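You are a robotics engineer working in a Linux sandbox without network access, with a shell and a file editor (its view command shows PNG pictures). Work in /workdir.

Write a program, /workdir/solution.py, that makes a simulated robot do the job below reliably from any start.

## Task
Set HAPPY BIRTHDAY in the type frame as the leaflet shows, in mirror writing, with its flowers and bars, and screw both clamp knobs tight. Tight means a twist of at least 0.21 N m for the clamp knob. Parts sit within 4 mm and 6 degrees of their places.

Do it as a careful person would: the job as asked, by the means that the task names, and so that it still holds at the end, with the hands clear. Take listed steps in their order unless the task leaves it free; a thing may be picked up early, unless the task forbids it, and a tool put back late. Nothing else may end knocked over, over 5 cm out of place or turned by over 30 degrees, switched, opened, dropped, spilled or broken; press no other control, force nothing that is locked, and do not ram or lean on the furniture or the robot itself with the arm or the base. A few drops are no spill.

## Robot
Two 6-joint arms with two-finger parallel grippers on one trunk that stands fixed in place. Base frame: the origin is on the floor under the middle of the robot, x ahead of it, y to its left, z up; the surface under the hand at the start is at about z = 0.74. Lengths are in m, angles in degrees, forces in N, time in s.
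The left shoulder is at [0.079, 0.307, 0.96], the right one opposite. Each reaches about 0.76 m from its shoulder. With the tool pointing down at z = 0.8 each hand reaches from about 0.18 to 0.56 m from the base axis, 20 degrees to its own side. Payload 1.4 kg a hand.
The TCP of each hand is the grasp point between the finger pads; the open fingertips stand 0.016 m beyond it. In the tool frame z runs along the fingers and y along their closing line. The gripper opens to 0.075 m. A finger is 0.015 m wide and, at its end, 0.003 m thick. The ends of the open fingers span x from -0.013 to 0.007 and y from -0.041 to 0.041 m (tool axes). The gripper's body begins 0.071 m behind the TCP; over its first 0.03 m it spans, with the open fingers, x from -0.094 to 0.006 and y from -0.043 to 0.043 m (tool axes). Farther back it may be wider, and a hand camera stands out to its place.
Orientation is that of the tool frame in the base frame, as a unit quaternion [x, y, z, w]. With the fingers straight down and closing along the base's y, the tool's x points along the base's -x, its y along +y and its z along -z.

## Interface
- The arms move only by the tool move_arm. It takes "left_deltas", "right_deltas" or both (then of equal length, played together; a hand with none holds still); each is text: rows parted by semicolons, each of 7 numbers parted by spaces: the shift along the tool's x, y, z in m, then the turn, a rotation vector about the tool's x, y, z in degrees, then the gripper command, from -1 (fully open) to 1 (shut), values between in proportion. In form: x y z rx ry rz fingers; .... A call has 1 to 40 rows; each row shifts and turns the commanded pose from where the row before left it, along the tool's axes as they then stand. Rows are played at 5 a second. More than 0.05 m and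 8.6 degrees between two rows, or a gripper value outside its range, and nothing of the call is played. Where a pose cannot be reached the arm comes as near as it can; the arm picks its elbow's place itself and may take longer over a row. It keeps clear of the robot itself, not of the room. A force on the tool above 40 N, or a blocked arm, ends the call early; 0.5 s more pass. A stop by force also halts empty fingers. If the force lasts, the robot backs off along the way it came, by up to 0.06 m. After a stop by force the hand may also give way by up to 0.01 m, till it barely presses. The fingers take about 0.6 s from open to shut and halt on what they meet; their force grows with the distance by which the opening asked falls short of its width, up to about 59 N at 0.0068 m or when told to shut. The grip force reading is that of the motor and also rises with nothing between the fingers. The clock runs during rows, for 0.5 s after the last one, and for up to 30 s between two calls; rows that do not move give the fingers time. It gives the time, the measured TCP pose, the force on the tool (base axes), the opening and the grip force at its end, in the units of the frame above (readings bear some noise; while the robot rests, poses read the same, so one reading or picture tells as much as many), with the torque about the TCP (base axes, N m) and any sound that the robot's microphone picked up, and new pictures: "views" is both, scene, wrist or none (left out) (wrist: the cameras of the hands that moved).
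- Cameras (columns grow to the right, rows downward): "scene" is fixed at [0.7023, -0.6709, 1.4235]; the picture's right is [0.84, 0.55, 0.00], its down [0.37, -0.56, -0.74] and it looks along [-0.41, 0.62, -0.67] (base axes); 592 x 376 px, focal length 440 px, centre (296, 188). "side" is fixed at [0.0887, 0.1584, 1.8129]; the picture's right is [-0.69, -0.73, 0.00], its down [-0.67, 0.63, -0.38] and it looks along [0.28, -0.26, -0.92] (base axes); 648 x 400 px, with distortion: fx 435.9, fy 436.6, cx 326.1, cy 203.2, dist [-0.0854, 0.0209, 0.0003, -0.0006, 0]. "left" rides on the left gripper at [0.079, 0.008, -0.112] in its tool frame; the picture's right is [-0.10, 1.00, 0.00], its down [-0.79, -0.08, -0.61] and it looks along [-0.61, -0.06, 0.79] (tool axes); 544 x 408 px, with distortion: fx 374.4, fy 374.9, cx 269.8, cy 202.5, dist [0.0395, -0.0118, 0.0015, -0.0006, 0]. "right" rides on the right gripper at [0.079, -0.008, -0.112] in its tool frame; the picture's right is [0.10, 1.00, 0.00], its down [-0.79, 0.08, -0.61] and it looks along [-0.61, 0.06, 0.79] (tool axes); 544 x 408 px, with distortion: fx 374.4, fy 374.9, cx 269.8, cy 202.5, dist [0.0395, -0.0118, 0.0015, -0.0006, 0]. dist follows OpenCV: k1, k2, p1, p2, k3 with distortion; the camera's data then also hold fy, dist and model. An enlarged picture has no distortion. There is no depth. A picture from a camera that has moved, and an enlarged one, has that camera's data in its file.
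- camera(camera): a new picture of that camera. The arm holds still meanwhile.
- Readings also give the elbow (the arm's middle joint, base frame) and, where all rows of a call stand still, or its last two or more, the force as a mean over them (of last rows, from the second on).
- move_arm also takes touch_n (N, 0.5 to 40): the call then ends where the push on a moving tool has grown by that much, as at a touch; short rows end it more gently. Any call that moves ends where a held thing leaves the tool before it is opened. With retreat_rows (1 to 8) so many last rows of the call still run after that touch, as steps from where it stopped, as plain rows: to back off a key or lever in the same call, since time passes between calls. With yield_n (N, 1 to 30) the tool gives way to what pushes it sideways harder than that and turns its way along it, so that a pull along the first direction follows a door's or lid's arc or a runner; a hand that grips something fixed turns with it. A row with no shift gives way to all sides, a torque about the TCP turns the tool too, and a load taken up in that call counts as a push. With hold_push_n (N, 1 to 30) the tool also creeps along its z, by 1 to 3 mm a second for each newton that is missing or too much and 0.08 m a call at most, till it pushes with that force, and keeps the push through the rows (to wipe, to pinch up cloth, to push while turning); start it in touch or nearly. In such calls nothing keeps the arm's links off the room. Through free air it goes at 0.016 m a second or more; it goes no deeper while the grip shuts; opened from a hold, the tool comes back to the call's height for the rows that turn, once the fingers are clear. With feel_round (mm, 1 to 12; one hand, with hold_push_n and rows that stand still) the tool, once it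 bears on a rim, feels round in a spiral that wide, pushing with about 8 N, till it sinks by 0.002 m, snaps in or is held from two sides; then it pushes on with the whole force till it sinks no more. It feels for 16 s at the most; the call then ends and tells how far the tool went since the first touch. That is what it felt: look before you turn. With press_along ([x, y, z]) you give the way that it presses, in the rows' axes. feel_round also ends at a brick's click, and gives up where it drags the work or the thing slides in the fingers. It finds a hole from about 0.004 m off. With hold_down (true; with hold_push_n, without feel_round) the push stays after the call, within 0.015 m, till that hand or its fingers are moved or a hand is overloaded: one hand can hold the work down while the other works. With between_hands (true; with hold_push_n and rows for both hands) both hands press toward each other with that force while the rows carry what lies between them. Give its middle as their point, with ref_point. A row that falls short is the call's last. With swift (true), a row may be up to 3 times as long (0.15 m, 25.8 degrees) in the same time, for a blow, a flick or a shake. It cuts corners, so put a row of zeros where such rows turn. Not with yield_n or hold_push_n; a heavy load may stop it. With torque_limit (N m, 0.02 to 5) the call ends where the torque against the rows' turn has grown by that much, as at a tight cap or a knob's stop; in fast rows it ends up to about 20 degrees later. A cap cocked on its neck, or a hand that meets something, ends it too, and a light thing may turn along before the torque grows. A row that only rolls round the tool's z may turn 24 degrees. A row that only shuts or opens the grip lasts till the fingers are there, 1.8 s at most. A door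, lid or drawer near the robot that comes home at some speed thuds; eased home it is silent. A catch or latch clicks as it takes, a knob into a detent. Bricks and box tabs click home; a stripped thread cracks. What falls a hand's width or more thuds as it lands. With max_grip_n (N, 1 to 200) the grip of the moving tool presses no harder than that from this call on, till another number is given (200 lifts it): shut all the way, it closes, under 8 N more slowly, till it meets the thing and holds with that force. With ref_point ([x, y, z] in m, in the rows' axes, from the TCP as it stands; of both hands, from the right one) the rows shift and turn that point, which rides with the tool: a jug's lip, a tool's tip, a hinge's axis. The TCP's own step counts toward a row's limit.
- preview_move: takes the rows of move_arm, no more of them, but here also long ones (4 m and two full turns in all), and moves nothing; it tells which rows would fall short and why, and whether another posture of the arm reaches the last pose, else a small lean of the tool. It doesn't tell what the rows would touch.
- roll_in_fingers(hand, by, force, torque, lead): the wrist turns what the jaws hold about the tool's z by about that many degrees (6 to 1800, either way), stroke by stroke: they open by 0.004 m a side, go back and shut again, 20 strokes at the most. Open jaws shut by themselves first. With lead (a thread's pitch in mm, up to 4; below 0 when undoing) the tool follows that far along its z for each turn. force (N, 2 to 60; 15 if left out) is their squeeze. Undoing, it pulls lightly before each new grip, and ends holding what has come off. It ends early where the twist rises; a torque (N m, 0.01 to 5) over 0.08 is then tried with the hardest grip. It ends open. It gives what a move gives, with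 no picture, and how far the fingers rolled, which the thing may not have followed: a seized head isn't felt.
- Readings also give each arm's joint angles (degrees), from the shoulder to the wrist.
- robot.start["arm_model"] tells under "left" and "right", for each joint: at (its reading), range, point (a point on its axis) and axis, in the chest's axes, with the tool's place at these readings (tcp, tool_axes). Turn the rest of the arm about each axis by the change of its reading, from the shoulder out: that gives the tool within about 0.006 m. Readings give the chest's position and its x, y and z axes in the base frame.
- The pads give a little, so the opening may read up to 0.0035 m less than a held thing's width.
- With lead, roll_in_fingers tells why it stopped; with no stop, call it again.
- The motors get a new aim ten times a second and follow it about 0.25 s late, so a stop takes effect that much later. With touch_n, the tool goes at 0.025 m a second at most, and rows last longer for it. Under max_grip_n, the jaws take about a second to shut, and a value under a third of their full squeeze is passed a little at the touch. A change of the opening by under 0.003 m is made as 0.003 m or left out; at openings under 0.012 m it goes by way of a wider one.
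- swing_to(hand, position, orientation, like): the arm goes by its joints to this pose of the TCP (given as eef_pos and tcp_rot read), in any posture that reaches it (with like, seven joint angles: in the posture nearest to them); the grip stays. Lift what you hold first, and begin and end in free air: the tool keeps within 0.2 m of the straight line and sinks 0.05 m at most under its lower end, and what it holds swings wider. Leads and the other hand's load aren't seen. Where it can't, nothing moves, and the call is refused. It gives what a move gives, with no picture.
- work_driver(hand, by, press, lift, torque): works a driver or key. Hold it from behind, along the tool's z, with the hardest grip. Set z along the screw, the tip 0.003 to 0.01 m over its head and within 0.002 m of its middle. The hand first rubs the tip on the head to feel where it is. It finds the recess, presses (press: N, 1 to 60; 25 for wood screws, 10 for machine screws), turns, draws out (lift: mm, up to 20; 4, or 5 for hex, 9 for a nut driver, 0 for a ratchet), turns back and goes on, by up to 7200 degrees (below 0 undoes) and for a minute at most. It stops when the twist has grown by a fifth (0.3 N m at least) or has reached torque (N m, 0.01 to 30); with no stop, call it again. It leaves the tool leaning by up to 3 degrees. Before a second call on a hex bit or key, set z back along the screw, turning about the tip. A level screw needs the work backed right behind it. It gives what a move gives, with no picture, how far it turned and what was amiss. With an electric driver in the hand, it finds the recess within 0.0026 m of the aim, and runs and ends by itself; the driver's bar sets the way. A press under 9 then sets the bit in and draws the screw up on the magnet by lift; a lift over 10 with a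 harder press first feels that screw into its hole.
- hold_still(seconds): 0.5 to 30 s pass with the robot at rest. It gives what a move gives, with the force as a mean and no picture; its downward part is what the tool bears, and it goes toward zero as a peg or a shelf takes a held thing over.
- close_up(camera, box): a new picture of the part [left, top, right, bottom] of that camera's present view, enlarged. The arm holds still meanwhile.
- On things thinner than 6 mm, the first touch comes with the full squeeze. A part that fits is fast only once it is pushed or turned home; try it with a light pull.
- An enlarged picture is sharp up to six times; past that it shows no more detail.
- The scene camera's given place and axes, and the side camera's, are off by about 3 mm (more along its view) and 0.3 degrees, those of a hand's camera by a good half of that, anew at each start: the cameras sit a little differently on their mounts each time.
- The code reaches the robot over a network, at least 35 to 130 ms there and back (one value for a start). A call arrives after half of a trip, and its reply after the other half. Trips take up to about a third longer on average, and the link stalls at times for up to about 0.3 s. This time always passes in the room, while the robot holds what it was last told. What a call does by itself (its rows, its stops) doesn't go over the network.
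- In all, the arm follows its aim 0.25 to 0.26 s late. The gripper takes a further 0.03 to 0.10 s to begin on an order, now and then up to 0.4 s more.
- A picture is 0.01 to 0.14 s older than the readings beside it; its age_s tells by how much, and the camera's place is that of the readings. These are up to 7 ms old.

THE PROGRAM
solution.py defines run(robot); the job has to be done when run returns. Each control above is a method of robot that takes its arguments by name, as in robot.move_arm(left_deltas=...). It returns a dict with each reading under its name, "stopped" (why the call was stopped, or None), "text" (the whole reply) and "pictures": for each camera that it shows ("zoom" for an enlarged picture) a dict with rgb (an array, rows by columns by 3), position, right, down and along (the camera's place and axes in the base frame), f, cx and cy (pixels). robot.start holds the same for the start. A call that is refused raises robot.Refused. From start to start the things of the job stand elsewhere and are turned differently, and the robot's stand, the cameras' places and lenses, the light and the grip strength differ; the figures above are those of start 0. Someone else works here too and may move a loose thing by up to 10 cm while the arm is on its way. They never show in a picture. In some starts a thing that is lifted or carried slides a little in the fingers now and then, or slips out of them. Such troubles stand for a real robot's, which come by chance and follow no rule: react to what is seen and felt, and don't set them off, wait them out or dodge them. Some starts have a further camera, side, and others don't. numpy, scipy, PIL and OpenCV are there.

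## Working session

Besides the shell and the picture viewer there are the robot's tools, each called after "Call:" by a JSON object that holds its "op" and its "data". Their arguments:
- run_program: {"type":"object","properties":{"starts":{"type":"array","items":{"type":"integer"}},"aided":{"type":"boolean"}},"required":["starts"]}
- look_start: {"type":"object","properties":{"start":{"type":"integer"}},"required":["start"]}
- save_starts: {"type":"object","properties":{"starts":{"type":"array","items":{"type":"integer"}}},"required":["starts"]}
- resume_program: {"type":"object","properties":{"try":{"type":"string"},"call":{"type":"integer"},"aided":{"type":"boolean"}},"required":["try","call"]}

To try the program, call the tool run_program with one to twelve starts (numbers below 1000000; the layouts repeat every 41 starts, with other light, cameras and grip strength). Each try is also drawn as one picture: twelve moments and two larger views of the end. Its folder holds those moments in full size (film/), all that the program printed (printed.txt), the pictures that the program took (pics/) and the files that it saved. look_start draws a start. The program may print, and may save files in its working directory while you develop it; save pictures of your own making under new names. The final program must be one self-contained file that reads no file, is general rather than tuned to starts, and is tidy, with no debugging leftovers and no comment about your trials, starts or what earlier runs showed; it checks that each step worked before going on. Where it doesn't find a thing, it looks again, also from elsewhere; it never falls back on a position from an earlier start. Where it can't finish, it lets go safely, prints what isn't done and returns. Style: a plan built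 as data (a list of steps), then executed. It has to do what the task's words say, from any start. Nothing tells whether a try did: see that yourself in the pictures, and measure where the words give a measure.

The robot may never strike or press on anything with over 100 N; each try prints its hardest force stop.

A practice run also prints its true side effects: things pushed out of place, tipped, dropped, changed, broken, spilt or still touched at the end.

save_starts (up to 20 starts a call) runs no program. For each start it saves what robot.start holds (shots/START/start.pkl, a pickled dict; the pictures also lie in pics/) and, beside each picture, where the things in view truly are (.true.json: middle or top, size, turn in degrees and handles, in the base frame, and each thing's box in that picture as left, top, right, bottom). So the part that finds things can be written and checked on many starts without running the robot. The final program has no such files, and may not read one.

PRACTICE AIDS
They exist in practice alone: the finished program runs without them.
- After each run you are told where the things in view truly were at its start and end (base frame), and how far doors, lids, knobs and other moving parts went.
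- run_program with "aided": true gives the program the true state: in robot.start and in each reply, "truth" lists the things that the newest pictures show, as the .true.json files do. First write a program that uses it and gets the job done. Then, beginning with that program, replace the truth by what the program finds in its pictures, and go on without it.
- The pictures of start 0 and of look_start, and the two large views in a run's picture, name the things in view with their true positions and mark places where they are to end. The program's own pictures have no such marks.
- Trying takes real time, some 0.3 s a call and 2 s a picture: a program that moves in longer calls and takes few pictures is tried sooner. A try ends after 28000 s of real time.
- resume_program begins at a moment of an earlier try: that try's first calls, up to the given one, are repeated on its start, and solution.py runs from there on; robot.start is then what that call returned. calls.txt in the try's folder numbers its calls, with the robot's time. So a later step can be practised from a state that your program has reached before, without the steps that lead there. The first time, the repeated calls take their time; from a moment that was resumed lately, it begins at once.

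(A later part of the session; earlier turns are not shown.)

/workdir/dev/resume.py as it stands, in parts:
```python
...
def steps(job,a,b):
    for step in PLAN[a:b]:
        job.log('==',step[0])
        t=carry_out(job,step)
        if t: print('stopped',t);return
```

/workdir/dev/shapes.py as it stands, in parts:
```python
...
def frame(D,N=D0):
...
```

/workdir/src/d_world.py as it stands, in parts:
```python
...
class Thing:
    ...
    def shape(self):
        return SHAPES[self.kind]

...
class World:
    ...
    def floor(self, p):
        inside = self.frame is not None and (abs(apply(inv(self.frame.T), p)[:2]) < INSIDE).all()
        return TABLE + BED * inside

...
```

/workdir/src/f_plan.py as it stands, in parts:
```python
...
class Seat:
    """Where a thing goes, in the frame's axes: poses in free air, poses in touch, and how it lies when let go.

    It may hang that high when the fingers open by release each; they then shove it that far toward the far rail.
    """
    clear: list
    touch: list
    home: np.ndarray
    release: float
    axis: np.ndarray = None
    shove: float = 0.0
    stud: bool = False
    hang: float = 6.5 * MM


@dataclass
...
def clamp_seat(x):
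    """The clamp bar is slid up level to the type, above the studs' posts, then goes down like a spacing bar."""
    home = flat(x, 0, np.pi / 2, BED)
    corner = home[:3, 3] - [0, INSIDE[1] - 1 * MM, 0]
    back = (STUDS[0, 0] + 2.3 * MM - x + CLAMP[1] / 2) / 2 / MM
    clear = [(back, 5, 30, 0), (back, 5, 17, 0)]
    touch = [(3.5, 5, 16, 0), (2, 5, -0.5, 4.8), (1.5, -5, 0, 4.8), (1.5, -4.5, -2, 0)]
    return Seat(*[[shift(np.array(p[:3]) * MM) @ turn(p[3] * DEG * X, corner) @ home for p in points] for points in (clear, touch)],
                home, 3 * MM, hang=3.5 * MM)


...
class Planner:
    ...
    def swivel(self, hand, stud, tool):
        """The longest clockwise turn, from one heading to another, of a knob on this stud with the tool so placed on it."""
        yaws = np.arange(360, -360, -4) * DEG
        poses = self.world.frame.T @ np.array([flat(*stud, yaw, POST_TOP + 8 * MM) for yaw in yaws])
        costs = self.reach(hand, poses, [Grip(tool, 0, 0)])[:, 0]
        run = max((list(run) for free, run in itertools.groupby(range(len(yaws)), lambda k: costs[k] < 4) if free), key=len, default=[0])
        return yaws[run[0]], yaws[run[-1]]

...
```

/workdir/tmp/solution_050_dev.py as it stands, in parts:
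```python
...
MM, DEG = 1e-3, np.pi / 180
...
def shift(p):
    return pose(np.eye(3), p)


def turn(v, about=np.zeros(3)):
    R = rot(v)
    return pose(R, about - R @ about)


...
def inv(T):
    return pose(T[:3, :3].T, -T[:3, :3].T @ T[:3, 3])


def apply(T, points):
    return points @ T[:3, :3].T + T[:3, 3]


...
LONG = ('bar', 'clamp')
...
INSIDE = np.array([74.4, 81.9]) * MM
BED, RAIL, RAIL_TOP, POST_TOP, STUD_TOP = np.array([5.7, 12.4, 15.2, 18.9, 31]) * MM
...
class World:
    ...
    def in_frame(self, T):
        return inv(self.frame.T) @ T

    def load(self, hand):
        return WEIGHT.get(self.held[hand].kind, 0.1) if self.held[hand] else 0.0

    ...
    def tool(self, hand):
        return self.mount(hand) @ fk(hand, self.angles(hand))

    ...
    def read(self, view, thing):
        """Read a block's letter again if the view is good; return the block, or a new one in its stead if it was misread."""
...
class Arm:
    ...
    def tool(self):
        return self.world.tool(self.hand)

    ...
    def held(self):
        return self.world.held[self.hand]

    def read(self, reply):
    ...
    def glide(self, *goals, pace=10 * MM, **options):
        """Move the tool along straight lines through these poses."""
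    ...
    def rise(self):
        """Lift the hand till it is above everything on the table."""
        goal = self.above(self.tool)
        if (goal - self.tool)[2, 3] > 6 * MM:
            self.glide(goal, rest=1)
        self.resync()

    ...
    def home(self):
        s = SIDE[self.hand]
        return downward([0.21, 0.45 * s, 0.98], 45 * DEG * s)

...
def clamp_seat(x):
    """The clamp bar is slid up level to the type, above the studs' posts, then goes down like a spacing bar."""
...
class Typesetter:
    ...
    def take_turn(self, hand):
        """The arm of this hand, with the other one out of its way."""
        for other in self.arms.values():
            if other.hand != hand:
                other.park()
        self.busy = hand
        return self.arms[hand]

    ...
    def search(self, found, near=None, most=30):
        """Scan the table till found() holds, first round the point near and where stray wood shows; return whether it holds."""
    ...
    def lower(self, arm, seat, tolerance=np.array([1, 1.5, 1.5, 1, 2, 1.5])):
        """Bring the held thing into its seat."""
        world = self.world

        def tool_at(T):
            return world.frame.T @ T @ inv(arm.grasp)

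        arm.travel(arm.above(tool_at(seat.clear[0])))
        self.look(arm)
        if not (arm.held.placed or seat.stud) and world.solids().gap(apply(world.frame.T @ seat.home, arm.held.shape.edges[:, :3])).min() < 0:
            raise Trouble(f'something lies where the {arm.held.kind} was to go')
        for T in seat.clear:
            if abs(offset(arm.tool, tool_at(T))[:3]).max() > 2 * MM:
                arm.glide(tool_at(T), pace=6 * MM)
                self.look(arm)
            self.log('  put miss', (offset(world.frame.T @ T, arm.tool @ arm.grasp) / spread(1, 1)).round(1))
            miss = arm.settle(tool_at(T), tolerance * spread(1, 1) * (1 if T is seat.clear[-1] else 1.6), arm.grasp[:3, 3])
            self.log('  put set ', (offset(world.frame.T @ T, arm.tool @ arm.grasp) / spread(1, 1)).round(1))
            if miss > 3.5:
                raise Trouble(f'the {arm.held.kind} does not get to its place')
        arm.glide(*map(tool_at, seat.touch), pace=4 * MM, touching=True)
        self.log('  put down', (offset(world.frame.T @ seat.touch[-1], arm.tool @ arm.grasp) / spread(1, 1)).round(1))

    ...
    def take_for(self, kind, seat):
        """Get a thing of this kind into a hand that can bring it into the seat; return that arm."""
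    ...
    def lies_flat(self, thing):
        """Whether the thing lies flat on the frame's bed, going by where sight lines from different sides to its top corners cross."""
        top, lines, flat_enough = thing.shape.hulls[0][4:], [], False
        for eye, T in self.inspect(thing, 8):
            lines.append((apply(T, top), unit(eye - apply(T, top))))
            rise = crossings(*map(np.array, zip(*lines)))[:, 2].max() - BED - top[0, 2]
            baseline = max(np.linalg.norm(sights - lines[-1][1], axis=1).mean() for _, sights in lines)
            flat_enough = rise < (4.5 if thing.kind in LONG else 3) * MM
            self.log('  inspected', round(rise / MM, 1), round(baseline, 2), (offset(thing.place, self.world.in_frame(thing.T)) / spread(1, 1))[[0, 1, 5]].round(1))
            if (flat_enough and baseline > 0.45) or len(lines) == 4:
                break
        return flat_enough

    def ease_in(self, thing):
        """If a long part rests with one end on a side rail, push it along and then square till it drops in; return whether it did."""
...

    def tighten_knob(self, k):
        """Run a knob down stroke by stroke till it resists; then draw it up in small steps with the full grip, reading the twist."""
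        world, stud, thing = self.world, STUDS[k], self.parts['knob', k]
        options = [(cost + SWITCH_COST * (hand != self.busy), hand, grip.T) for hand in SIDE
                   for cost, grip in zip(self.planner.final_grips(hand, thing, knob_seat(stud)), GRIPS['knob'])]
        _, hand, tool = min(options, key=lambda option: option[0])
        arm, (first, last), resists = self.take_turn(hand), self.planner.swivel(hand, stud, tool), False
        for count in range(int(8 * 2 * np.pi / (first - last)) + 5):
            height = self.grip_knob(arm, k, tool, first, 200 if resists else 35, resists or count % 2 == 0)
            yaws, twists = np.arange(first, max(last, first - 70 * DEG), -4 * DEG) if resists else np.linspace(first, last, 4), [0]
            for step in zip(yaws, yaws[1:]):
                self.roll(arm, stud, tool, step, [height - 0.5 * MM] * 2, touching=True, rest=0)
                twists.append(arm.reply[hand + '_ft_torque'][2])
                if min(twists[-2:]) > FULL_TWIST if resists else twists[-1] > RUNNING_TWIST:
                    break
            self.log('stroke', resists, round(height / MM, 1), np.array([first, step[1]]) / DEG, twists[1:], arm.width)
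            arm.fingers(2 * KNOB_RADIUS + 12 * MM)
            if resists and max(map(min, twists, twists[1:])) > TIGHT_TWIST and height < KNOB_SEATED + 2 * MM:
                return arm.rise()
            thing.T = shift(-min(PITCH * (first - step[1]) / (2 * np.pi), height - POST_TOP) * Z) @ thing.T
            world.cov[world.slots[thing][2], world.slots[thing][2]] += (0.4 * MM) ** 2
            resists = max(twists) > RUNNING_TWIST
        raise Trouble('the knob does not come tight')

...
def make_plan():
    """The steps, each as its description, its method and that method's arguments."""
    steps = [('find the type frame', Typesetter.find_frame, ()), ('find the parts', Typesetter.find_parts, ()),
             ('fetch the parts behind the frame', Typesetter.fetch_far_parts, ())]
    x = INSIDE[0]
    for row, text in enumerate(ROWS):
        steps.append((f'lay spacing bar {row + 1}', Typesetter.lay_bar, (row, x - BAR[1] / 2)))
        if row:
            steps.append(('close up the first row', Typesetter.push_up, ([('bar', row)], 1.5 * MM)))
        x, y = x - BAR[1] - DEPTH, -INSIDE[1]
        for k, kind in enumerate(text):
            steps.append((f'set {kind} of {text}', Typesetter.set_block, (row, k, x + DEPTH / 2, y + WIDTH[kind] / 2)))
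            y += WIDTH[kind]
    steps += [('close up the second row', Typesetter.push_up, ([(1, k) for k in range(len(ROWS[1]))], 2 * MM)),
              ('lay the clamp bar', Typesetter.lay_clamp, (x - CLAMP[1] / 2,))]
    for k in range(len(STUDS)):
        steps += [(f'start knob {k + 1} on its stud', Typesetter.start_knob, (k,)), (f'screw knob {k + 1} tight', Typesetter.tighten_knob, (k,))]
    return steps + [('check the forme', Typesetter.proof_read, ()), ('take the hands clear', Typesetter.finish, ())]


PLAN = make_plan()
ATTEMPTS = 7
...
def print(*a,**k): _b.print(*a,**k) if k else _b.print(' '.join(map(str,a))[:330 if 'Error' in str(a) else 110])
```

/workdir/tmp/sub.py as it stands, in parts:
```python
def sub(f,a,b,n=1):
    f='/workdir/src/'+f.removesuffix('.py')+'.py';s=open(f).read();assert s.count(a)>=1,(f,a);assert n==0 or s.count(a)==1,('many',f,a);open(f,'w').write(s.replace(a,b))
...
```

View /workdir/tmp/a.png

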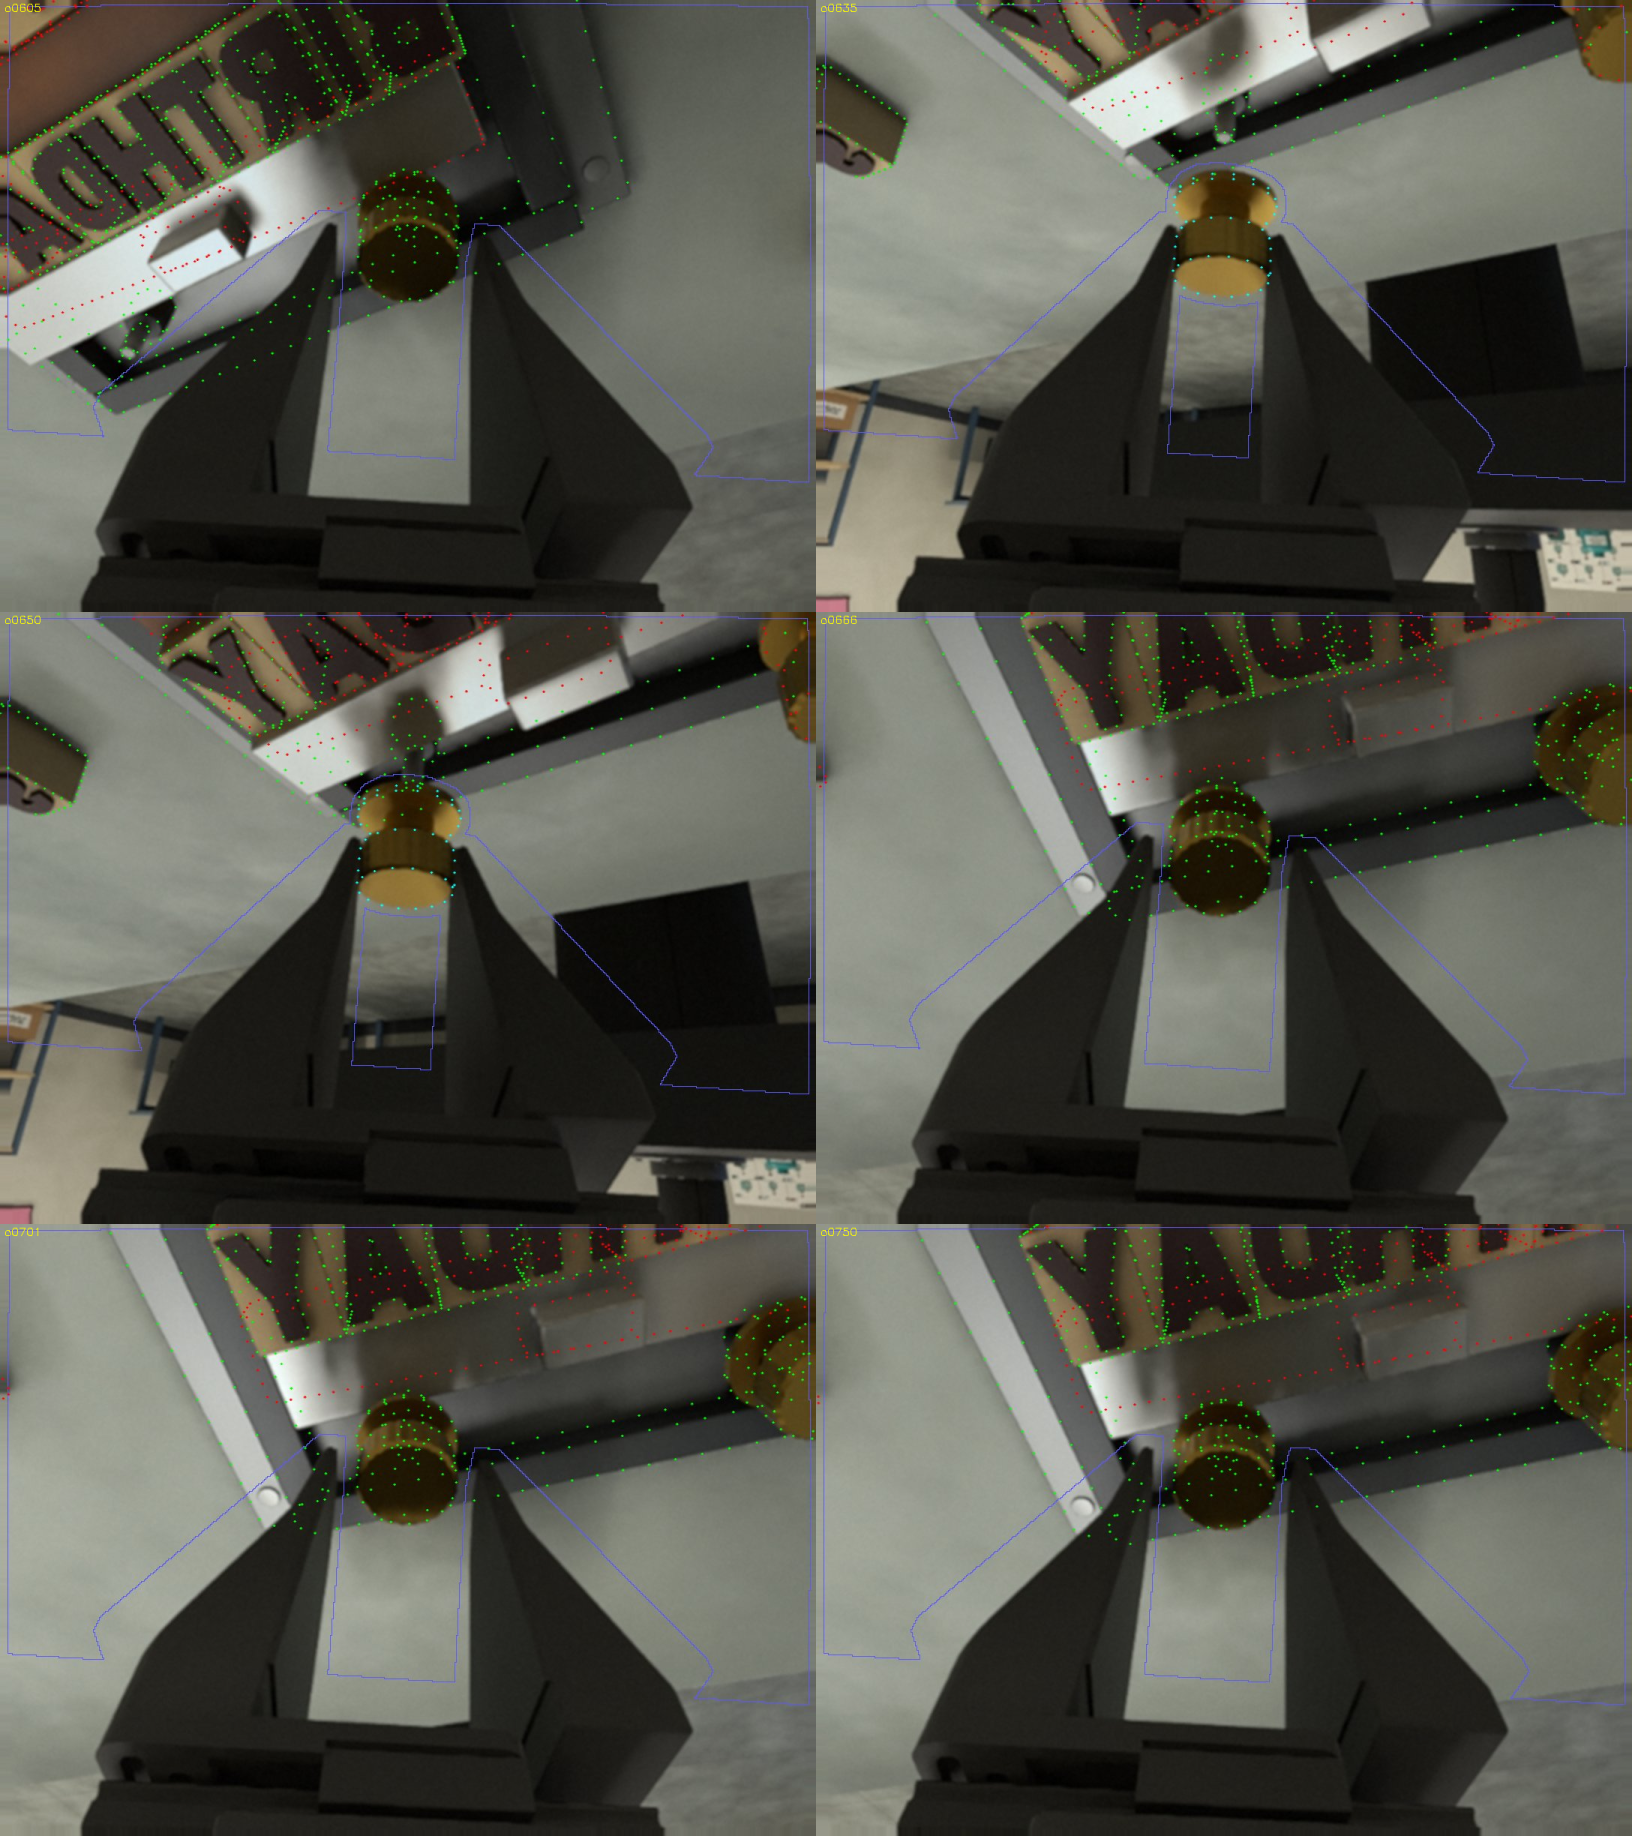

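```bash
cd /workdir; cat dev/resume.py dev/ckpt.py dev/drop.py dev/build.sh tmp/sub.py; echo ---; cat tmp/hook.py; cat tmp/resume.txt; ls runs/050_start64/s05*.pkl runs/048_start57/s*.pkl | tr '\n' ' '
python3 - <<'E'
import pickle
f=open('/workdir/runs/050_start64/log.pkl','rb');L=[]
try:
    while 1:L.append(pickle.load(f))
except EOFError:pass
for k in range(526,533):
    n,kw,r=L[k];print(k,n,r.get('right_contact_force'),r.get('right_ft_torque'),r.get('right_grip_width'),r.get('right_joint angles'))
E
```

```text
def run(robot):
    t0=_time.time();rec=_Rec(robot)
    try:
        job,k=_load(rec,open('/workdir/tmp/resume.txt').read().split()[0])
        for a in job.arms.values(): a.__dict__.setdefault('dropped',None)
        exec(open('/workdir/tmp/hook.py').read(),globals(),{'job':job,'k':k})
    except Exception: _log(rec,_tb.format_exc());print(_tb.format_exc()[-300:])
    print('%.0f s'%(_time.time()-t0))
def steps(job,a,b):
    for step in PLAN[a:b]:
        job.log('==',step[0])
        t=carry_out(job,step)
        if t: print('stopped',t);return

import pickle as _pickle, sys as _sys, types as _types
_mod=_sys.modules['solmod']=_types.ModuleType('solmod')
for _k,_v in list(globals().items()):
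    if isinstance(_v,type) and _v.__module__==__name__: _v.__module__='solmod';setattr(_mod,_k,_v)
def _save(job,step,name=None):
    st=dict(step=step,n=job.robot.n,start=job.robot.start,job={k:v for k,v in job.__dict__.items() if k not in('robot','arms','planner')},
            arms={h:{k:v for k,v in a.__dict__.items() if k not in('robot','view','reply')} for h,a in job.arms.items()})
    _pickle.dump(st,open(name or 's%04d.pkl'%job.robot.n,'wb'))
def _load(robot,path):
    st=_pickle.load(open(path,'rb'));robot.start=st['start'];robot.n=st['n']
    job=Typesetter(robot);job.__dict__.update(st['job']);job.planner=Planner(job.world)
    for k,v in World().__dict__.items(): job.world.__dict__.setdefault(k,v)
    for h,a in job.arms.items(): a.__dict__.update(st['arms'][h])
    w=job.world
    if len(w.errors['left'])==6:
        for at in (72,36): w.cov=np.insert(np.insert(w.cov,[at]*6,0,0),[at]*6,0,1)
        w.slots={k:(np.arange(42)+42*(i[0]>0) if k in SIDE else i+12) for k,i in w.slots.items()}
        for h in SIDE:
            w.errors[h]=np.vstack([w.errors[h],np.zeros(6)]);i=w.slots[h][36:];w.cov[i,i]=ARM_DOUBT[STRETCH]**2
    return job,st['step']
_carry=carry_out
def carry_out(job,step):
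    if step in PLAN: _save(job,PLAN.index(step))
    return _carry(job,step)

def _truth(job,kind,p):
    r=job.robot.camera(camera='scene')
    key={'*':'flower','bar':'spacing','knob':'knob','clamp':'lock'}.get(kind,'letter '+kind.lower())
    c=[t for t in r.get('truth',{}).get('things',[]) if key in t['name']] if isinstance(r.get('truth'),dict) else [t for t in r.get('truth',[]) if key in t['name']]
    job.log('   TRUTH',[(t['centre'],t['yaw'],t['tilt']) for t in c])
def drop(job,kind,where,tilt):
    """dev only: take a thing, carry it and open the fingers in the air"""
    w=job.world
    seat={'bar':bar_seat(0,0,0),'knob':knob_seat(STUDS[0]),'clamp':clamp_seat(-.0334)}.get(kind) or block_seat(0,0,0.004,0.006,0)
    arm=job.take_for(kind,seat)
    for _ in range(200):
        R=rot(job.dice.uniform(-1,1)*Z)@rot(tilt*DEG*unit(job.dice.normal(size=3)*[1,1,0]))@arm.tool[:3,:3]
        T=pose(R,[*where,.75]);T=arm.above(T)
        if w.strain(arm.hand,T)<3: break
    else: T=arm.tool
    arm.travel(T);arm.fingers(.07);arm.dropped=kind;job.log('DROPPED',kind,T[:3,3])
    for _ in range(4):
        try: job.recover();break
        except Trouble as e: job.log('TROUBLE',e)
    job.log('FOUND' if job.search(lambda:not w.lacking()[kind],job.lost_at[kind],4) else 'LOST')
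#!/bin/sh
cd /workdir; cat src/*.py "$@" > solution.py; python3 -m pyflakes solution.py 2>/dev/null; python3 -c "import ast;ast.parse(open('solution.py').read())"
def sub(f,a,b,n=1):
    f='/workdir/src/'+f.removesuffix('.py')+'.py';s=open(f).read();assert s.count(a)>=1,(f,a);assert n==0 or s.count(a)==1,('many',f,a);open(f,'w').write(s.replace(a,b))
def between(f,a,b,new):
    f='/workdir/src/'+f.removesuffix('.py')+'.py';s=open(f).read();i=s.index(a);j=s.index(b,i) if b else len(s);open(f,'w').write(s[:i]+new+s[j:])
---
def go(job,k):
    for a in job.arms.values(): a.read(job.robot.hold_still(seconds=0.5))
    lower=Typesetter.lower;todo={'bar':-9*MM,'clamp':16*MM}
    def lower2(self,arm,seat,*a):
        if arm.held.placed and arm.held.kind in todo:
            d=shift(todo.pop(arm.held.kind)*Y)
            seat.clear,seat.touch=[d@T for T in seat.clear],[d@T for T in seat.touch]
            seat.hang=1
        return lower(self,arm,seat,*a)
    Typesetter.lower=lower2
    steps(job,k,[s[0] for s in PLAN].index('lay the clamp bar')+1)
    job.finish()
go(job,k)
/workdir/runs/047_start57/s0280.pkl
runs/048_start57/s0282.pkl runs/048_start57/s0422.pkl runs/048_start57/s0433.pkl runs/048_start57/s0455.pkl runs/048_start57/s0476.pkl runs/048_start57/s0513.pkl runs/048_start57/s0535.pkl runs/048_start57/s0558.pkl runs/048_start57/s0597.pkl runs/048_start57/s0619.pkl runs/048_start57/s0662.pkl runs/048_start57/s0696.pkl runs/048_start57/s0729.pkl runs/048_start57/s0810.pkl runs/050_start64/s0514.pkl runs/050_start64/s0541.pkl runs/050_start64/s0561.pkl 526 move_arm [0.7, -0.1, 0.7] [-0.02, 0.06, -0.02] 0.0232 [43.9, 27.0, 0.0, 118.0, -1.0, 117.2, 36.8]
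527 camera None None None None
528 move_arm [0.2, 1.7, 0.8] [-0.07, 0.03, 0.0] 0.0232 [43.6, 28.9, 0.0, 118.5, -3.2, 117.1, 36.8]
529 camera None None None None
530 move_arm [-7.5, -6.1, 6.2] [0.66, 0.06, 0.02] 0.0232 [42.4, 30.1, 0.0, 120.5, -8.0, 114.9, 36.0]
531 move_arm [-2.4, -3.4, 1.9] [0.04, 0.1, 0.05] 0.0312 [42.4, 31.0, 0.0, 119.6, -8.0, 116.7, 35.3]
532 move_arm [0.4, -1.1, -3.0] [0.04, -0.04, 0.01] 0.0312 [42.4, 27.4, 0.0, 118.6, -3.5, 116.7, 35.2]
```

```bash
cd /workdir; for d in runs/044_* runs/04[7-9]_* runs/050_*; do [ -f $d/out.txt ] && awk -v n=$(basename $d) '/== lay spacing bar/{f=1} /== (set|close)/{f=0} f&&/put down/{s=$0; sub(/^ *[0-9]+ +[0-9]+ +/,"",s); l=s} f&&/ lies /{o=o " | " l} f&&/TROUBLE/{o=o " T:" l} END{if(o)print n, o}' $d/out.txt | sed 's/  */ /g; s/inspected/I/g; s/put down//g' | cut -c1-170; done
```

```text
044_start20 |  [-0.1 3. 0.5 0.4 0.1 -0.1] |  [-1.9 3.6 1.3 0.8 0.4 0.2]
044_start21 |  [ 2.2 2.7 1.6 0.7 -0.3 0.3] |  [-0.7 3. 1.4 0.6 0.2 0.4]
044_start22 |  [ 0.8 1.5 2.4 0.4 -0.1 0.2] |  [0.2 1.8 0.6 0.2 0.2 0.3]
044_start23 |  [0.7 3.1 1.8 0. 0.3 0.4] |  [ 0.3 3.9 2.9 1.1 -0.5 0.7]
044_start24 |  [ 0.4 2.4 -0.3 0.6 0.2 0.1] |  [-0.4 2.1 2.1 0.5 0.3 -0.1]
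044_start25 |  [-1.3 1.8 0.1 0.1 0.6 0. ] |  [-0.3 2.1 1.1 0.8 0.1 -0. ]
044_start26 |  [ 0.8 1.4 0.6 -0.2 0. 0.2] |  [ 0.2 3. 2.8 0.7 -0.1 0. ]
044_start27 |  [-1.2 1.7 0.3 0.5 0.3 -0. ] |  [-1.3 3.8 7. 1.5 -0.5 -0.1]
044_start28 T: |  [ 1.9 2.2 3.3 0.1 -0.4 0.2] |  [ 0. 3.1 1.6 0.6 -0.1 -0.1]
044_start29 |  [-0.4 1.3 0.4 0.1 0.1 -0.2] |  [-1.6 1.5 0.5 0.2 0.2 0.2]
044_start30 |  [ 0.2 2.1 0.4 0.3 0.1 -0.1] |  [-0.7 2.3 1.6 0.6 0.1 -0.1]
047_start55 |  [0.1 2.2 1.2 0.3 0.2 0.1] |  [-1.7 1.2 0.8 0.5 0.4 -0. ]
047_start56 |  [-1.1 2.2 1.1 0.2 0.5 -0.1] |  [-1.3 2.8 0.2 0.5 0.3 0.5]
047_start57 T: |  [-0.1 0.9 0.1 0.3 0.2 0.4] |  [ 2.6 -0.3 5.6 -0. -0.6 0.2] T: [ 2.6 -0.3 5.6 -0. -0.6 0.2] T: [ 2.6 -0.3 5.6 -0. -0.6 0.2] T: [ 2.6 -0.3 5.6 -0. -0.6 0.
047_start59 |  [-0.2 2.7 0.5 0.2 0.3 0. ] |  [-0.6 2. 0. 0.3 0.2 0.2]
047_start60 |  [ 0.3 0.7 0.6 0.1 0.1 -0.1] |  [-0.7 1.9 1.1 0.5 0.3 0.1]
047_start65 |  [-0. 2.1 -0. 0.2 0.1 0.1] |  [-1.6 2.8 1.5 1. 0.5 0. ]
047_start70 |  [-1. 1.3 2. 0.3 0.2 -0.4] |  [-0. 2.7 2. 0.6 0.1 -0.1]
047_start71 |  [-0.5 3.2 0.7 0.7 0.2 -0.1] |  [-1.7 2.4 1.2 0.5 0. 0.1]
048_start57 |  [ 2.5 -2.2 7.5 -0.4 -0.8 0. ] T: [ 2.5 -2.2 7.5 -0.4 -0.8 0. ] |  [ 1.6 3.3 2.9 0.8 -0.6 0.2]
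049_start57 |  [ 3. -0.5 7.8 -0.1 -0.8 -0.2]
050_start61 |  [-0.1 2.6 1.9 0.6 0.2 -0.1] |  [-0.3 3. 1.4 0.7 0.2 0.1]
050_start62 |  [-1.2 2.1 0.7 0.5 0.5 0. ] |  [ 2.1 4.6 2.5 0.9 -0.4 0.5]
050_start63 |  [ 2.4 -1.2 6.2 -0. -0.3 0.2] |  [-0.4 2.2 0.9 0.3 0.2 0.1]
050_start64 |  [-0.3 1.4 2.9 0.3 0. 0.2] |  [ 1.1 2.4 1.6 0.5 -0.2 0.4]
050_start66 |  [ 3.6 1.3 6.1 -0. -0.6 0.3] |  [-2.9 3.1 1.5 0.7 0.4 -0.1]
050_start67 |  [ 2. 1.8 0.9 0.4 0.1 -0. ] |  [-0.1 1.9 2.4 0.2 0.1 0.3]
050_start68 |  [-0.2 2.2 1. 0.4 0.3 0.1] |  [-2.4 2.5 0.9 0.8 0.3 0. ]
050_start69 T: |  [0.2 1.7 3.3 0.4 0.1 0.3] |  [ 0.2 2.3 1.1 0.3 -0.2 -0. ]
050_start82 |  [-2.6 2.1 0.9 0.6 0.6 -0.2] |  [-2.8 3.3 2.8 1.2 0.4 -0. ]
050_start83 |  [-1.7 2.5 0.7 0.4 0.4 -0. ] |  [-1.2 2.8 2. 1. 0.3 -0.1]
050_start84 |  [-0.8 2. 0.7 0.4 0. -0. ] |  [ 0.9 1.5 2.2 0.4 -0.2 -0.1]
050_start98 |  [0.2 2.6 1.6 0.5 0.1 0. ] |  [ 0.2 1.8 0.6 0.3 -0.1 -0.2]
```

```bash
cd /workdir; cp -r src tmp/src_050; cat > tmp/hook.py <<'E'
def go(job,k):
    for a in job.arms.values(): a.read(job.robot.hold_still(seconds=0.5))
    k=[s[0] for s in PLAN].index('lay the clamp bar');x=PLAN[k][2][0]
    V={'A':[(3.5,5,16,0),(2,5,-0.5,4.8),(1.5,-5,0,4.8),(1.5,-4.5,-2,0)],
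       'B':[(3.5,5,16,0),(2,5,1,4.8),(1,-6,2,4.8),(1,-5.5,-2,0)],
       'C':[(3.5,5,16,0),(1.5,5,1,4.8),(0.5,-6,2,4.8),(0.5,-6,1,2.5),(1,-5,-2.5,0)]}
    seat=clamp_seat(x);home=seat.home;corner=home[:3,3]-[0,INSIDE[1]-MM,0]
    arm=job.take_for('clamp',seat);arm.held.placed=True
    for v in 'ABCABCABC':
        seat.touch=[shift(np.array(p[:3])*MM)@turn(p[3]*DEG*X,corner)@home for p in V[v]]
        job.lower(arm,seat)
        T=job.world.in_frame(arm.tool@arm.grasp)
        e=apply(T,np.array([[-.081,0,0],[.081,0,0]]))-[x,0,BED];e=e[np.argsort(e[:,1])]/MM
        print(v,'x %.1f y %.1f right %.1f left %.1f'%(e[:,0].mean(),e[:,1].mean(),e[0,2],e[1,2]),arm.reply[arm.hand+'_contact_force'],arm.reply[arm.hand+'_ft_torque'])
        arm.glide(job.world.frame.T@seat.clear[-1]@inv(arm.grasp),touching=True);arm.rise()
go(job,k)
E
echo /workdir/runs/050_start64/s0514.pkl > tmp/resume.txt; sh dev/build.sh dev/rec.py dev/ckpt.py dev/drop.py dev/resume.py; for s in 62 66 68; do grep -h "== lay the clamp" runs/050_start$s/out.txt; done; grep -h "== lay the clamp" runs/048_start57/out.txt
```

```text
 581  1008 == lay the clamp bar
 465   816 == lay the clamp bar
 568   982 == lay the clamp bar
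 662  1195 == lay the clamp bar
```

Call:
{"op": "resume_program", "data": {"try": "050_start64", "call": 514}}

```text
start 64: the program ran to its end; ended at 1063 s after 99 calls; force stops 0; side effects: lp lock bar is still touched; picture: runs/051_start64/film.png
truly, at the start (base frame, m): flower type block middle [0.334, -0.361, 0.752], turned -164.0 degrees; letter h type block middle [0.47, -0.372, 0.752], turned -95.0 degrees; letter a type block middle [0.264, 0.101, 0.752], turned 32.0 degrees; letter p type block middle [0.464, -0.212, 0.752], turned 158.0 degrees; letter p type block middle [0.448, -0.419, 0.752], turned -9.0 degrees; letter y type block middle [0.382, 0.253, 0.752], turned -107.0 degrees; flower type block middle [0.483, 0.077, 0.752], turned -83.0 degrees; letter b type block middle [0.379, 0.1, 0.752], turned 53.0 degrees; letter i type block middle [0.337, -0.147, 0.752], turned 108.0 degrees; letter r type block middle [0.326, 0.06, 0.752], turned -134.0 degrees; letter t type block middle [0.28, -0.388, 0.752], turned 123.0 degrees; letter h type block middle [0.577, 0.33, 0.752], turned -90.0 degrees; letter d type block middle [0.488, -0.277, 0.752], turned -13.0 degrees; letter a type block middle [0.295, 0.0, 0.752], turned 138.0 degrees; letter y type block middle [0.28, -0.119, 0.752], turned -90.0 degrees; spacing bar middle [0.455, 0.181, 0.747], turned 3.0 degrees
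truly, at the end (base frame, m): flower type block middle [0.508, -0.118, 0.758], turned -90.0 degrees; letter h type block middle [0.508, -0.094, 0.758], turned 90.0 degrees; letter a type block middle [0.46, -0.005, 0.758], turned -90.0 degrees; letter p type block middle [0.508, -0.049, 0.758], turned -90.0 degrees; letter p type block middle [0.508, -0.03, 0.758], turned -90.0 degrees; letter y type block middle [0.46, 0.02, 0.758], turned -90.0 degrees; flower type block middle [0.508, 0.016, 0.758], turned -90.0 degrees; letter b type block middle [0.46, -0.122, 0.758], turned -90.0 degrees; letter i type block middle [0.46, -0.106, 0.758], turned 90.0 degrees; letter r type block middle [0.46, -0.089, 0.758], turned -90.0 degrees; letter t type block middle [0.46, -0.069, 0.758], turned -90.0 degrees; letter h type block middle [0.46, -0.049, 0.758], turned 90.0 degrees; letter d type block middle [0.46, -0.028, 0.758], turned -90.0 degrees; letter a type block middle [0.508, -0.071, 0.758], turned -90.0 degrees; letter y type block middle [0.508, -0.009, 0.758], turned -90.0 degrees; spacing bar middle [0.532, -0.05, 0.753], turned -90.0 degrees
A x -1.1 y -1.5 right -0.3 left 0.5 [-3.5, -1.9, 0.8] [-0.01, 0.08, -0.09]
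B x -0.9 y -1.4 right -0.4 left 1.6 [-3.9, -2.2, 2.1] [-0.01, 0.08, -0.09]
C x -0.6 y -1.5 right -0.2 left 1.3 [-4.5, -2.2, 1.2] [-0.04, 0.09, -0.09]
A x -0.7 y -1.3 right -0.3 left 0.2 [-4.0, -4.2, 1.2] [0.26, 0.11, -0.02]
B x -0.5 y -1.7 right -0.4 left 1.1 [-3.4, -2.3, 1.6] [-0.05, 0.1, -0.07]
C x -1.0 y -1.0 right -0.1 left 1.8 [-3.0, -2.5, 0.8] [0.02, 0.02, -0.07]
A x -0.5 y -1.5 right -0.3 left 0.8 [-3.7, -2.5, 1.6] [0.01, 0.06, -0.09]
B x -0.6 y -1.3 right -0.4 left 1.2 [-4.6, -2.7, 0.9] [-0.02, 0.08, -0.12]
C x -0.5 y -1.0 right -0.5 left 0.7 [-3.2, -3.5, 1.2] [-0.05, 0.1, -0.07]
224 s
```

```bash
cd /workdir; cat tmp/rp.py tmp/st.py; ls dev; sed -n 200,262p src/g_job.py
```

```text
import sys,os,pickle,glob
sys.path.insert(0,'/workdir/tmp');sys.path.insert(0,'/workdir/dev')
from st import *
import solx,again
def rp(run,ck,upto,patch=None,pics=False):
    """replay from checkpoint ck to call upto with the present sources"""
    d='/workdir/runs/'+run;fake=again.Fake(d,upto)
    def skip(r):
        for name in r.get('pictures',{}): fake.files.remove(next(f for f in fake.files if f.endswith('_'+name+'.png')))
    for _ in range(ck):
        n,k,r=pickle.load(fake.f);skip(r)
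    fake.k=ck
    os.makedirs('/workdir/tmp/again',exist_ok=True);os.chdir('/workdir/tmp/again')
    rec=solx._Rec(fake);job,k=solx._load(rec,d+'/s%04d.pkl'%ck)
    if not pics: solx.Typesetter.look=solx._look
    if patch: patch(job)
    try:
        for step in PLAN[k:]:
            if solx._carry(job,step): break
    except again.End as e: print('replay:',e)
    os.chdir('/workdir');return job
def feed(run,ck,upto,before=None,after=None):
    """only feed the logged readings and pictures to the filter"""
    d='/workdir/runs/'+run;fake=again.Fake(d,upto)
    for _ in range(ck):
        n,k,r=pickle.load(fake.f)
        for name in r.get('pictures',{}): fake.files.remove(next(f for f in fake.files if f.endswith('_'+name+'.png')))
    os.makedirs('/workdir/tmp/again',exist_ok=True);os.chdir('/workdir/tmp/again')
    job,k=solx._load(R(),d+'/s%04d.pkl'%ck)
    solx.Arm.picture=lambda s:View(s.robot.camera(s.hand)["pictures"][s.hand],s.hand)
    if before: before(job)
    for n in range(ck+1,upto+1):
        name,kw,r=pickle.load(fake.f);r=fake.fat(r) if 'refused' not in r else r;job.robot.n=n
        if name=='camera' and kw['camera'] in SIDE:
            job.robot.camera=lambda camera:r;print('call',n);seen=job.look(job.arms[kw['camera']])
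            if after: after(job,n,job.arms[kw['camera']],seen)
        elif name!='camera' and 'refused' not in r:
            job.arms[next((k[:-7] for k in kw if k.endswith('_deltas')),kw.get('hand'))].read(r)
    os.chdir('/workdir');return job
import sys,os,time,pickle,shutil
sys.path.insert(0,'/workdir/tmp')
src=''.join(open(f).read() for f in sorted(__import__('glob').glob(os.environ.get('SRC','/workdir/src')+'/*.py'))+['/workdir/dev/rec.py','/workdir/dev/ckpt.py'])
open('/workdir/tmp/solx.py','w').write(src)
from solx import *
import solx
class R:
    class Refused(Exception): pass
def state(p):
    job,k=solx._load(R(),p);return job
again.py
build.sh
ckpt.py
drop.py
e1.py
e2.py
e3.py
e4.py
e5.py
final.py
findonly.py
full.py
kin.py
load.py
mkstates.py
mont.py
ortho.py
rec.py
replay.py
resume.py
s.sh
shapes.py
t.sh
trk.py
x1.py
x2.py
x3.py
x4.py
x5.py
x6.py
x7.py
x8.py
        arm.take(thing, squared(grasp, thing.kind, arm.width) if grip.rough else grasp)
        arm.rise()
        self.look(arm)

    def lower(self, arm, seat, tolerance=np.array([1, 1.5, 1.5, 1, 2, 1.5])):
        """Bring the held thing into its seat."""
        world = self.world

        def tool_at(T):
            return world.frame.T @ T @ inv(arm.grasp)

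        arm.travel(arm.above(tool_at(seat.clear[0])))
        self.look(arm)
        if not (arm.held.placed or seat.stud) and world.solids().gap(apply(world.frame.T @ seat.home, arm.held.shape.edges[:, :3])).min() < 0:
            raise Trouble(f'something lies where the {arm.held.kind} was to go')
        for T in seat.clear:
            if abs(offset(arm.tool, tool_at(T))[:3]).max() > 2 * MM:
                arm.glide(tool_at(T), pace=6 * MM)
                self.look(arm)
            self.log('  put miss', (offset(world.frame.T @ T, arm.tool @ arm.grasp) / spread(1, 1)).round(1))
            miss = arm.settle(tool_at(T), tolerance * spread(1, 1) * (1 if T is seat.clear[-1] else 1.6), arm.grasp[:3, 3])
            self.log('  put set ', (offset(world.frame.T @ T, arm.tool @ arm.grasp) / spread(1, 1)).round(1))
            if miss > 3.5:
                raise Trouble(f'the {arm.held.kind} does not get to its place')
        arm.glide(*map(tool_at, seat.touch), pace=4 * MM, touching=True)
        self.log('  put down', (offset(world.frame.T @ seat.touch[-1], arm.tool @ arm.grasp) / spread(1, 1)).round(1))

    def put(self, arm, seat, rough=False):
        """Bring the held thing into its seat and let go; return whether it is seen to lie there."""
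        world, thing = self.world, arm.held
        spot = apply(world.frame.T, seat.home[:3, 3])
        try:
            self.lower(arm, seat)
            hang = apply(arm.tool @ arm.grasp, thing.shape.corners)[:, 2].min() - world.floor(spot)
            if hang > seat.hang and (thing.placed or arm.bumps < 2):
                raise Trouble(f'the {thing.kind} does not go down')
        except Trouble:
            if not thing.placed:
                arm.bumps += 1
                self.planner.failed_spots.append(spot)
            raise
        arm.fingers(arm.width + 2 * MM + 2 * seat.release)
        thing.T, thing.merit = world.frame.T @ seat.home, 1.0
        self.lost_at[thing.kind] = thing.middle
        world.add(thing, np.r_[2.5 * MM, 2.5 * MM, LYING_FLAT[2:5], (4 if rough else 1) * min(5 * DEG, 2 * MM / thing.shape.radius)])
        if thing.placed:
            world.make_room(thing)
        if seat.shove:
            arm.glide(shift(seat.shove * world.frame.T[:3, 0] + 1.5 * MM * (Y + Z)) @ arm.tool, pace=5 * MM, touching=True, rest=1)
            arm.glide(shift(-4 * MM * world.frame.T[:3, 0]) @ arm.tool, rest=0, touching=True)
        if rough:
            arm.glide(arm.tool @ shift(-15 * MM * Z), rest=0, touching=True)
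        arm.rise()
        return thing in self.look(arm) and not (thing.placed and hang > 3 * MM)

    def lay_down(self, arm):
        """Lay the held thing on a free part of the table, as upright as the grasp allows; return whether it is seen to stand there."""
        planner, thing, grip = self.planner, arm.held, Grip(inv(arm.grasp), arm.width, 0)
        thing.placed = False
        seats = sorted(planner.set_downs(thing.kind, arm.hand, grip, planner.resting_places(thing, arm.tool[:3, 3])), key=lambda s: s[0])
        if not seats:
            raise Trouble(f'there is no place to lay the {thing.kind} down')
        _, seat = min(seats[:25], key=lambda s: s[0] + planner.putting(s[1], grip, thing) + 3 * self.dice.random())
```

```bash
cd /workdir; python3 - <<'E'
import glob,re,pickle
import numpy as np
out=[]
for f in sorted(glob.glob('runs/04[6-9]_*/out.txt')+glob.glob('runs/050_*/out.txt')):
    step='';last=None
    for l in open(f):
        if '==' in l:
            if last is not None and ('bar' in step): out.append((round(last[0]+81*abs(last[2])*np.pi/180,1),f[5:16],step[:22],last))
            step=l.split('==')[1].strip();last=None
        m=re.search(r'inspected.*\[(.*)\]',l)
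        if m: last=[float(x) for x in m.group(1).split()]
out.sort(reverse=True);print(len(out));[print(o) for o in out[:8]]
mx=[]
for f in glob.glob('runs/0[3-5]*/out.txt'):
    for l in open(f):
        m=re.search(r'stroke (True|False).*\] \[(.*)\]',l)
        if m: mx.append(max(float(x) for x in m.group(2).replace('np.float64','').replace('(','').replace(')','').split(',')))
print(sorted(mx)[-12:])
import collections
c=collections.Counter()
for f in glob.glob('runs/050*/log.pkl'):
    f=open(f,'rb');pickle.load(f)
    try:
        while 1:
            n,k,r=pickle.load(f)
            for l in r.get('text','').splitlines():
                if 'sound' in l.lower(): c[re.sub(r'[\d.]+','#',l)[:100]]+=1
    except EOFError: pass
print(c.most_common(8))
E
ls runs/050_start64/s07*.pkl
```

```text
61
(8.7, '050_start64', 'lay the clamp bar', [3.5, 2.9, -3.7])
(0.3, '047_start71', 'lay spacing bar 1', [0.0, 0.2, -0.2])
(0.3, '047_start65', 'lay spacing bar 1', [0.3, -0.5, -0.0])
(0.3, '047_start59', 'lay spacing bar 1', [0.2, -0.0, -0.1])
(0.2, '050_start82', 'lay spacing bar 1', [0.1, 0.5, 0.1])
(0.2, '050_start68', 'lay spacing bar 1', [0.2, -0.4, 0.0])
(0.2, '047_start55', 'lay spacing bar 1', [0.1, -0.1, 0.1])
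(0.1, '050_start62', 'lay spacing bar 1', [-0.0, -0.2, 0.1])
[0.6, 0.61, 0.61, 0.61, 0.62, 0.63, 0.64, 0.65, 0.68, 0.69, 0.69, 0.71]
[]
runs/050_start64/s0760.pkl
runs/050_start64/s0764.pkl
```

```bash
cd /workdir/tmp; cat > e68.py <<'E'
from sub import *
sub('f_plan','''    It may hang that high when the fingers open by release each; they then shove it that far toward the far rail.
''','''    It may hang that high when the fingers open by release each; they then shove it that far toward the far rail.
    In a snug seat that goes for all of its foot, and it may take several tries to get it there.
''')
sub('f_plan','''    hang: float = 6.5 * MM
''','''    hang: float = 6.5 * MM
    snug: bool = False
''')
sub('f_plan','home, 3 * MM, hang=3.5 * MM)','home, 3 * MM, hang=4.5 * MM, snug=True)')
sub('g_job','''            self.lower(arm, seat)
            hang = apply(arm.tool @ arm.grasp, thing.shape.corners)[:, 2].min() - world.floor(spot)
            if hang''','''            for _ in range(3 if seat.snug else 1):
                self.lower(arm, seat)
                heights = apply(arm.tool @ arm.grasp, thing.shape.corners)[:, 2] - world.floor(spot)
                hang = heights[:4].max() if seat.snug else heights.min()
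                self.log('  hang', round(hang / MM, 1))
                if hang <= seat.hang:
                    break
            if hang''')
sub('g_job','''        """Whether the thing lies flat on the frame's bed, going by where sight lines from different sides to its top corners cross."""
''','''        """Whether the thing lies flat on the frame's bed, going by where sight lines from different sides to its top corners cross.

        A long one that seems to reach past its place, where there is no room, lies on top of something.
        """
''')
sub('g_job','''                break
        return flat_enough
''','''                break
        past = apply(self.world.in_frame(thing.T), top)[:, 0].max() - apply(thing.place, top)[:, 0].max()
        return flat_enough and not (thing.kind in LONG and past > 3 * MM)
''')
sub('g_job','def tighten_knob(self, k):','def tighten_knob(self, k, resists):')
sub('g_job','arm, (first, last), resists = self.take_turn(hand), self.planner.swivel(hand, stud, tool), False','arm, (first, last) = self.take_turn(hand), self.planner.swivel(hand, stud, tool)')
sub('g_job','''        steps += [(f'start knob {k + 1} on its stud', Typesetter.start_knob, (k,)), (f'screw knob {k + 1} tight', Typesetter.tighten_knob, (k,))]
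    return steps + [('check the forme', Typesetter.proof_read, ()), ('take the hands clear', Typesetter.finish, ())]
''','''        steps += [(f'start knob {k + 1} on its stud', Typesetter.start_knob, (k,)),
                  (f'screw knob {k + 1} tight', Typesetter.tighten_knob, (k, False))]
    return steps + [('see that knob 1 is still tight', Typesetter.tighten_knob, (0, True)),
                    ('check the forme', Typesetter.proof_read, ()), ('take the hands clear', Typesetter.finish, ())]
''')
E
python3 e68.py; cd ..; tail -c 200 src/c_vision.py | cat -A | tail -3; head -3 src/d_world.py src/e_arm.py src/f_plan.py; tail -3 src/d_world.py | cat -A | cut -c1-60
cat > tmp/hook.py <<'E'
def go(job,k):
    for a in job.arms.values(): a.read(job.robot.hold_still(seconds=0.5))
    steps(job,[s[0] for s in PLAN].index('see that knob 1 is still tight'),None)
go(job,k)
E
echo /workdir/runs/050_start64/s0760.pkl > tmp/resume.txt; sh dev/build.sh dev/rec.py dev/ckpt.py dev/drop.py dev/resume.py
```

```text
 = sorted([(round(o[0], 2), o[2], o[1][2, :3].round(1).tolist()) for o in options], reverse=True)[:5], round(most * 1e6)$
    return max(options, key=lambda option: option[0])[1:] if options else None$
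==> src/d_world.py <==
# ---------------------------------------------------------------- what is where

# An arm's errors, six numbers each. LOCAL and STRETCH change as it moves; STRETCH counts only with the elbow nearly straight.

==> src/e_arm.py <==
# ---------------------------------------------------------------- moving an arm

FULL_OPENING = 0.075

==> src/f_plan.py <==
# ---------------------------------------------------------------- choosing a grip and a way in

TIP = np.array([0.001, 0, FINGERTIP])
        return np.vstack([points[~known.hide(points, eye, 0.
                         + [apply(t.T, t.shape.corners) for 
$
```

Call:
{"op": "resume_program", "data": {"try": "050_start64", "call": 760}}

```text
start 64: the program ran to its end; ended at 1600 s after 79 calls; force stops 0; side effects: none; picture: runs/052_start64/film.png
truly, at the start (base frame, m): flower type block middle [0.334, -0.361, 0.752], turned -164.0 degrees; letter h type block middle [0.47, -0.372, 0.752], turned -95.0 degrees; letter a type block middle [0.264, 0.101, 0.752], turned 32.0 degrees; letter p type block middle [0.464, -0.212, 0.752], turned 158.0 degrees; letter p type block middle [0.448, -0.419, 0.752], turned -9.0 degrees; letter y type block middle [0.382, 0.253, 0.752], turned -107.0 degrees; flower type block middle [0.483, 0.077, 0.752], turned -83.0 degrees; letter b type block middle [0.379, 0.1, 0.752], turned 53.0 degrees; letter i type block middle [0.337, -0.147, 0.752], turned 108.0 degrees; letter r type block middle [0.326, 0.06, 0.752], turned -134.0 degrees; letter t type block middle [0.28, -0.388, 0.752], turned 123.0 degrees; letter h type block middle [0.577, 0.33, 0.752], turned -90.0 degrees; letter d type block middle [0.488,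 -0.277, 0.752], turned -13.0 degrees; letter a type block middle [0.295, 0.0, 0.752], turned 138.0 degrees; letter y type block middle [0.28, -0.119, 0.752], turned -90.0 degrees; spacing bar middle [0.455, 0.181, 0.747], turned 3.0 degrees
truly, at the end (base frame, m): flower type block middle [0.508, -0.118, 0.758], turned -90.0 degrees; letter h type block middle [0.508, -0.094, 0.758], turned 90.0 degrees; letter a type block middle [0.46, -0.005, 0.758], turned -90.0 degrees; letter p type block middle [0.508, -0.049, 0.758], turned -90.0 degrees; letter p type block middle [0.508, -0.03, 0.758], turned -90.0 degrees; letter y type block middle [0.46, 0.018, 0.758], turned -90.0 degrees; flower type block middle [0.508, 0.016, 0.758], turned -90.0 degrees; letter b type block middle [0.46, -0.122, 0.758], turned -90.0 degrees; letter i type block middle [0.46, -0.106, 0.758], turned 90.0 degrees; letter r type block middle [0.46, -0.089, 0.758], turned -90.0 degrees; letter t type block middle [0.46, -0.069, 0.758], turned -90.0 degrees; letter h type block middle [0.46, -0.049, 0.758], turned 90.0 degrees; letter d type block middle [0.46, -0.028, 0.758], turned -90.0 degrees; letter a type block middle [0.508, -0.071, 0.758], turned -90.0 degrees; letter y type block middle [0.508, -0.009, 0.758], turned -90.0 degrees; spacing bar middle [0.532, -0.05, 0.753], turned -90.0 degrees
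112 s
```

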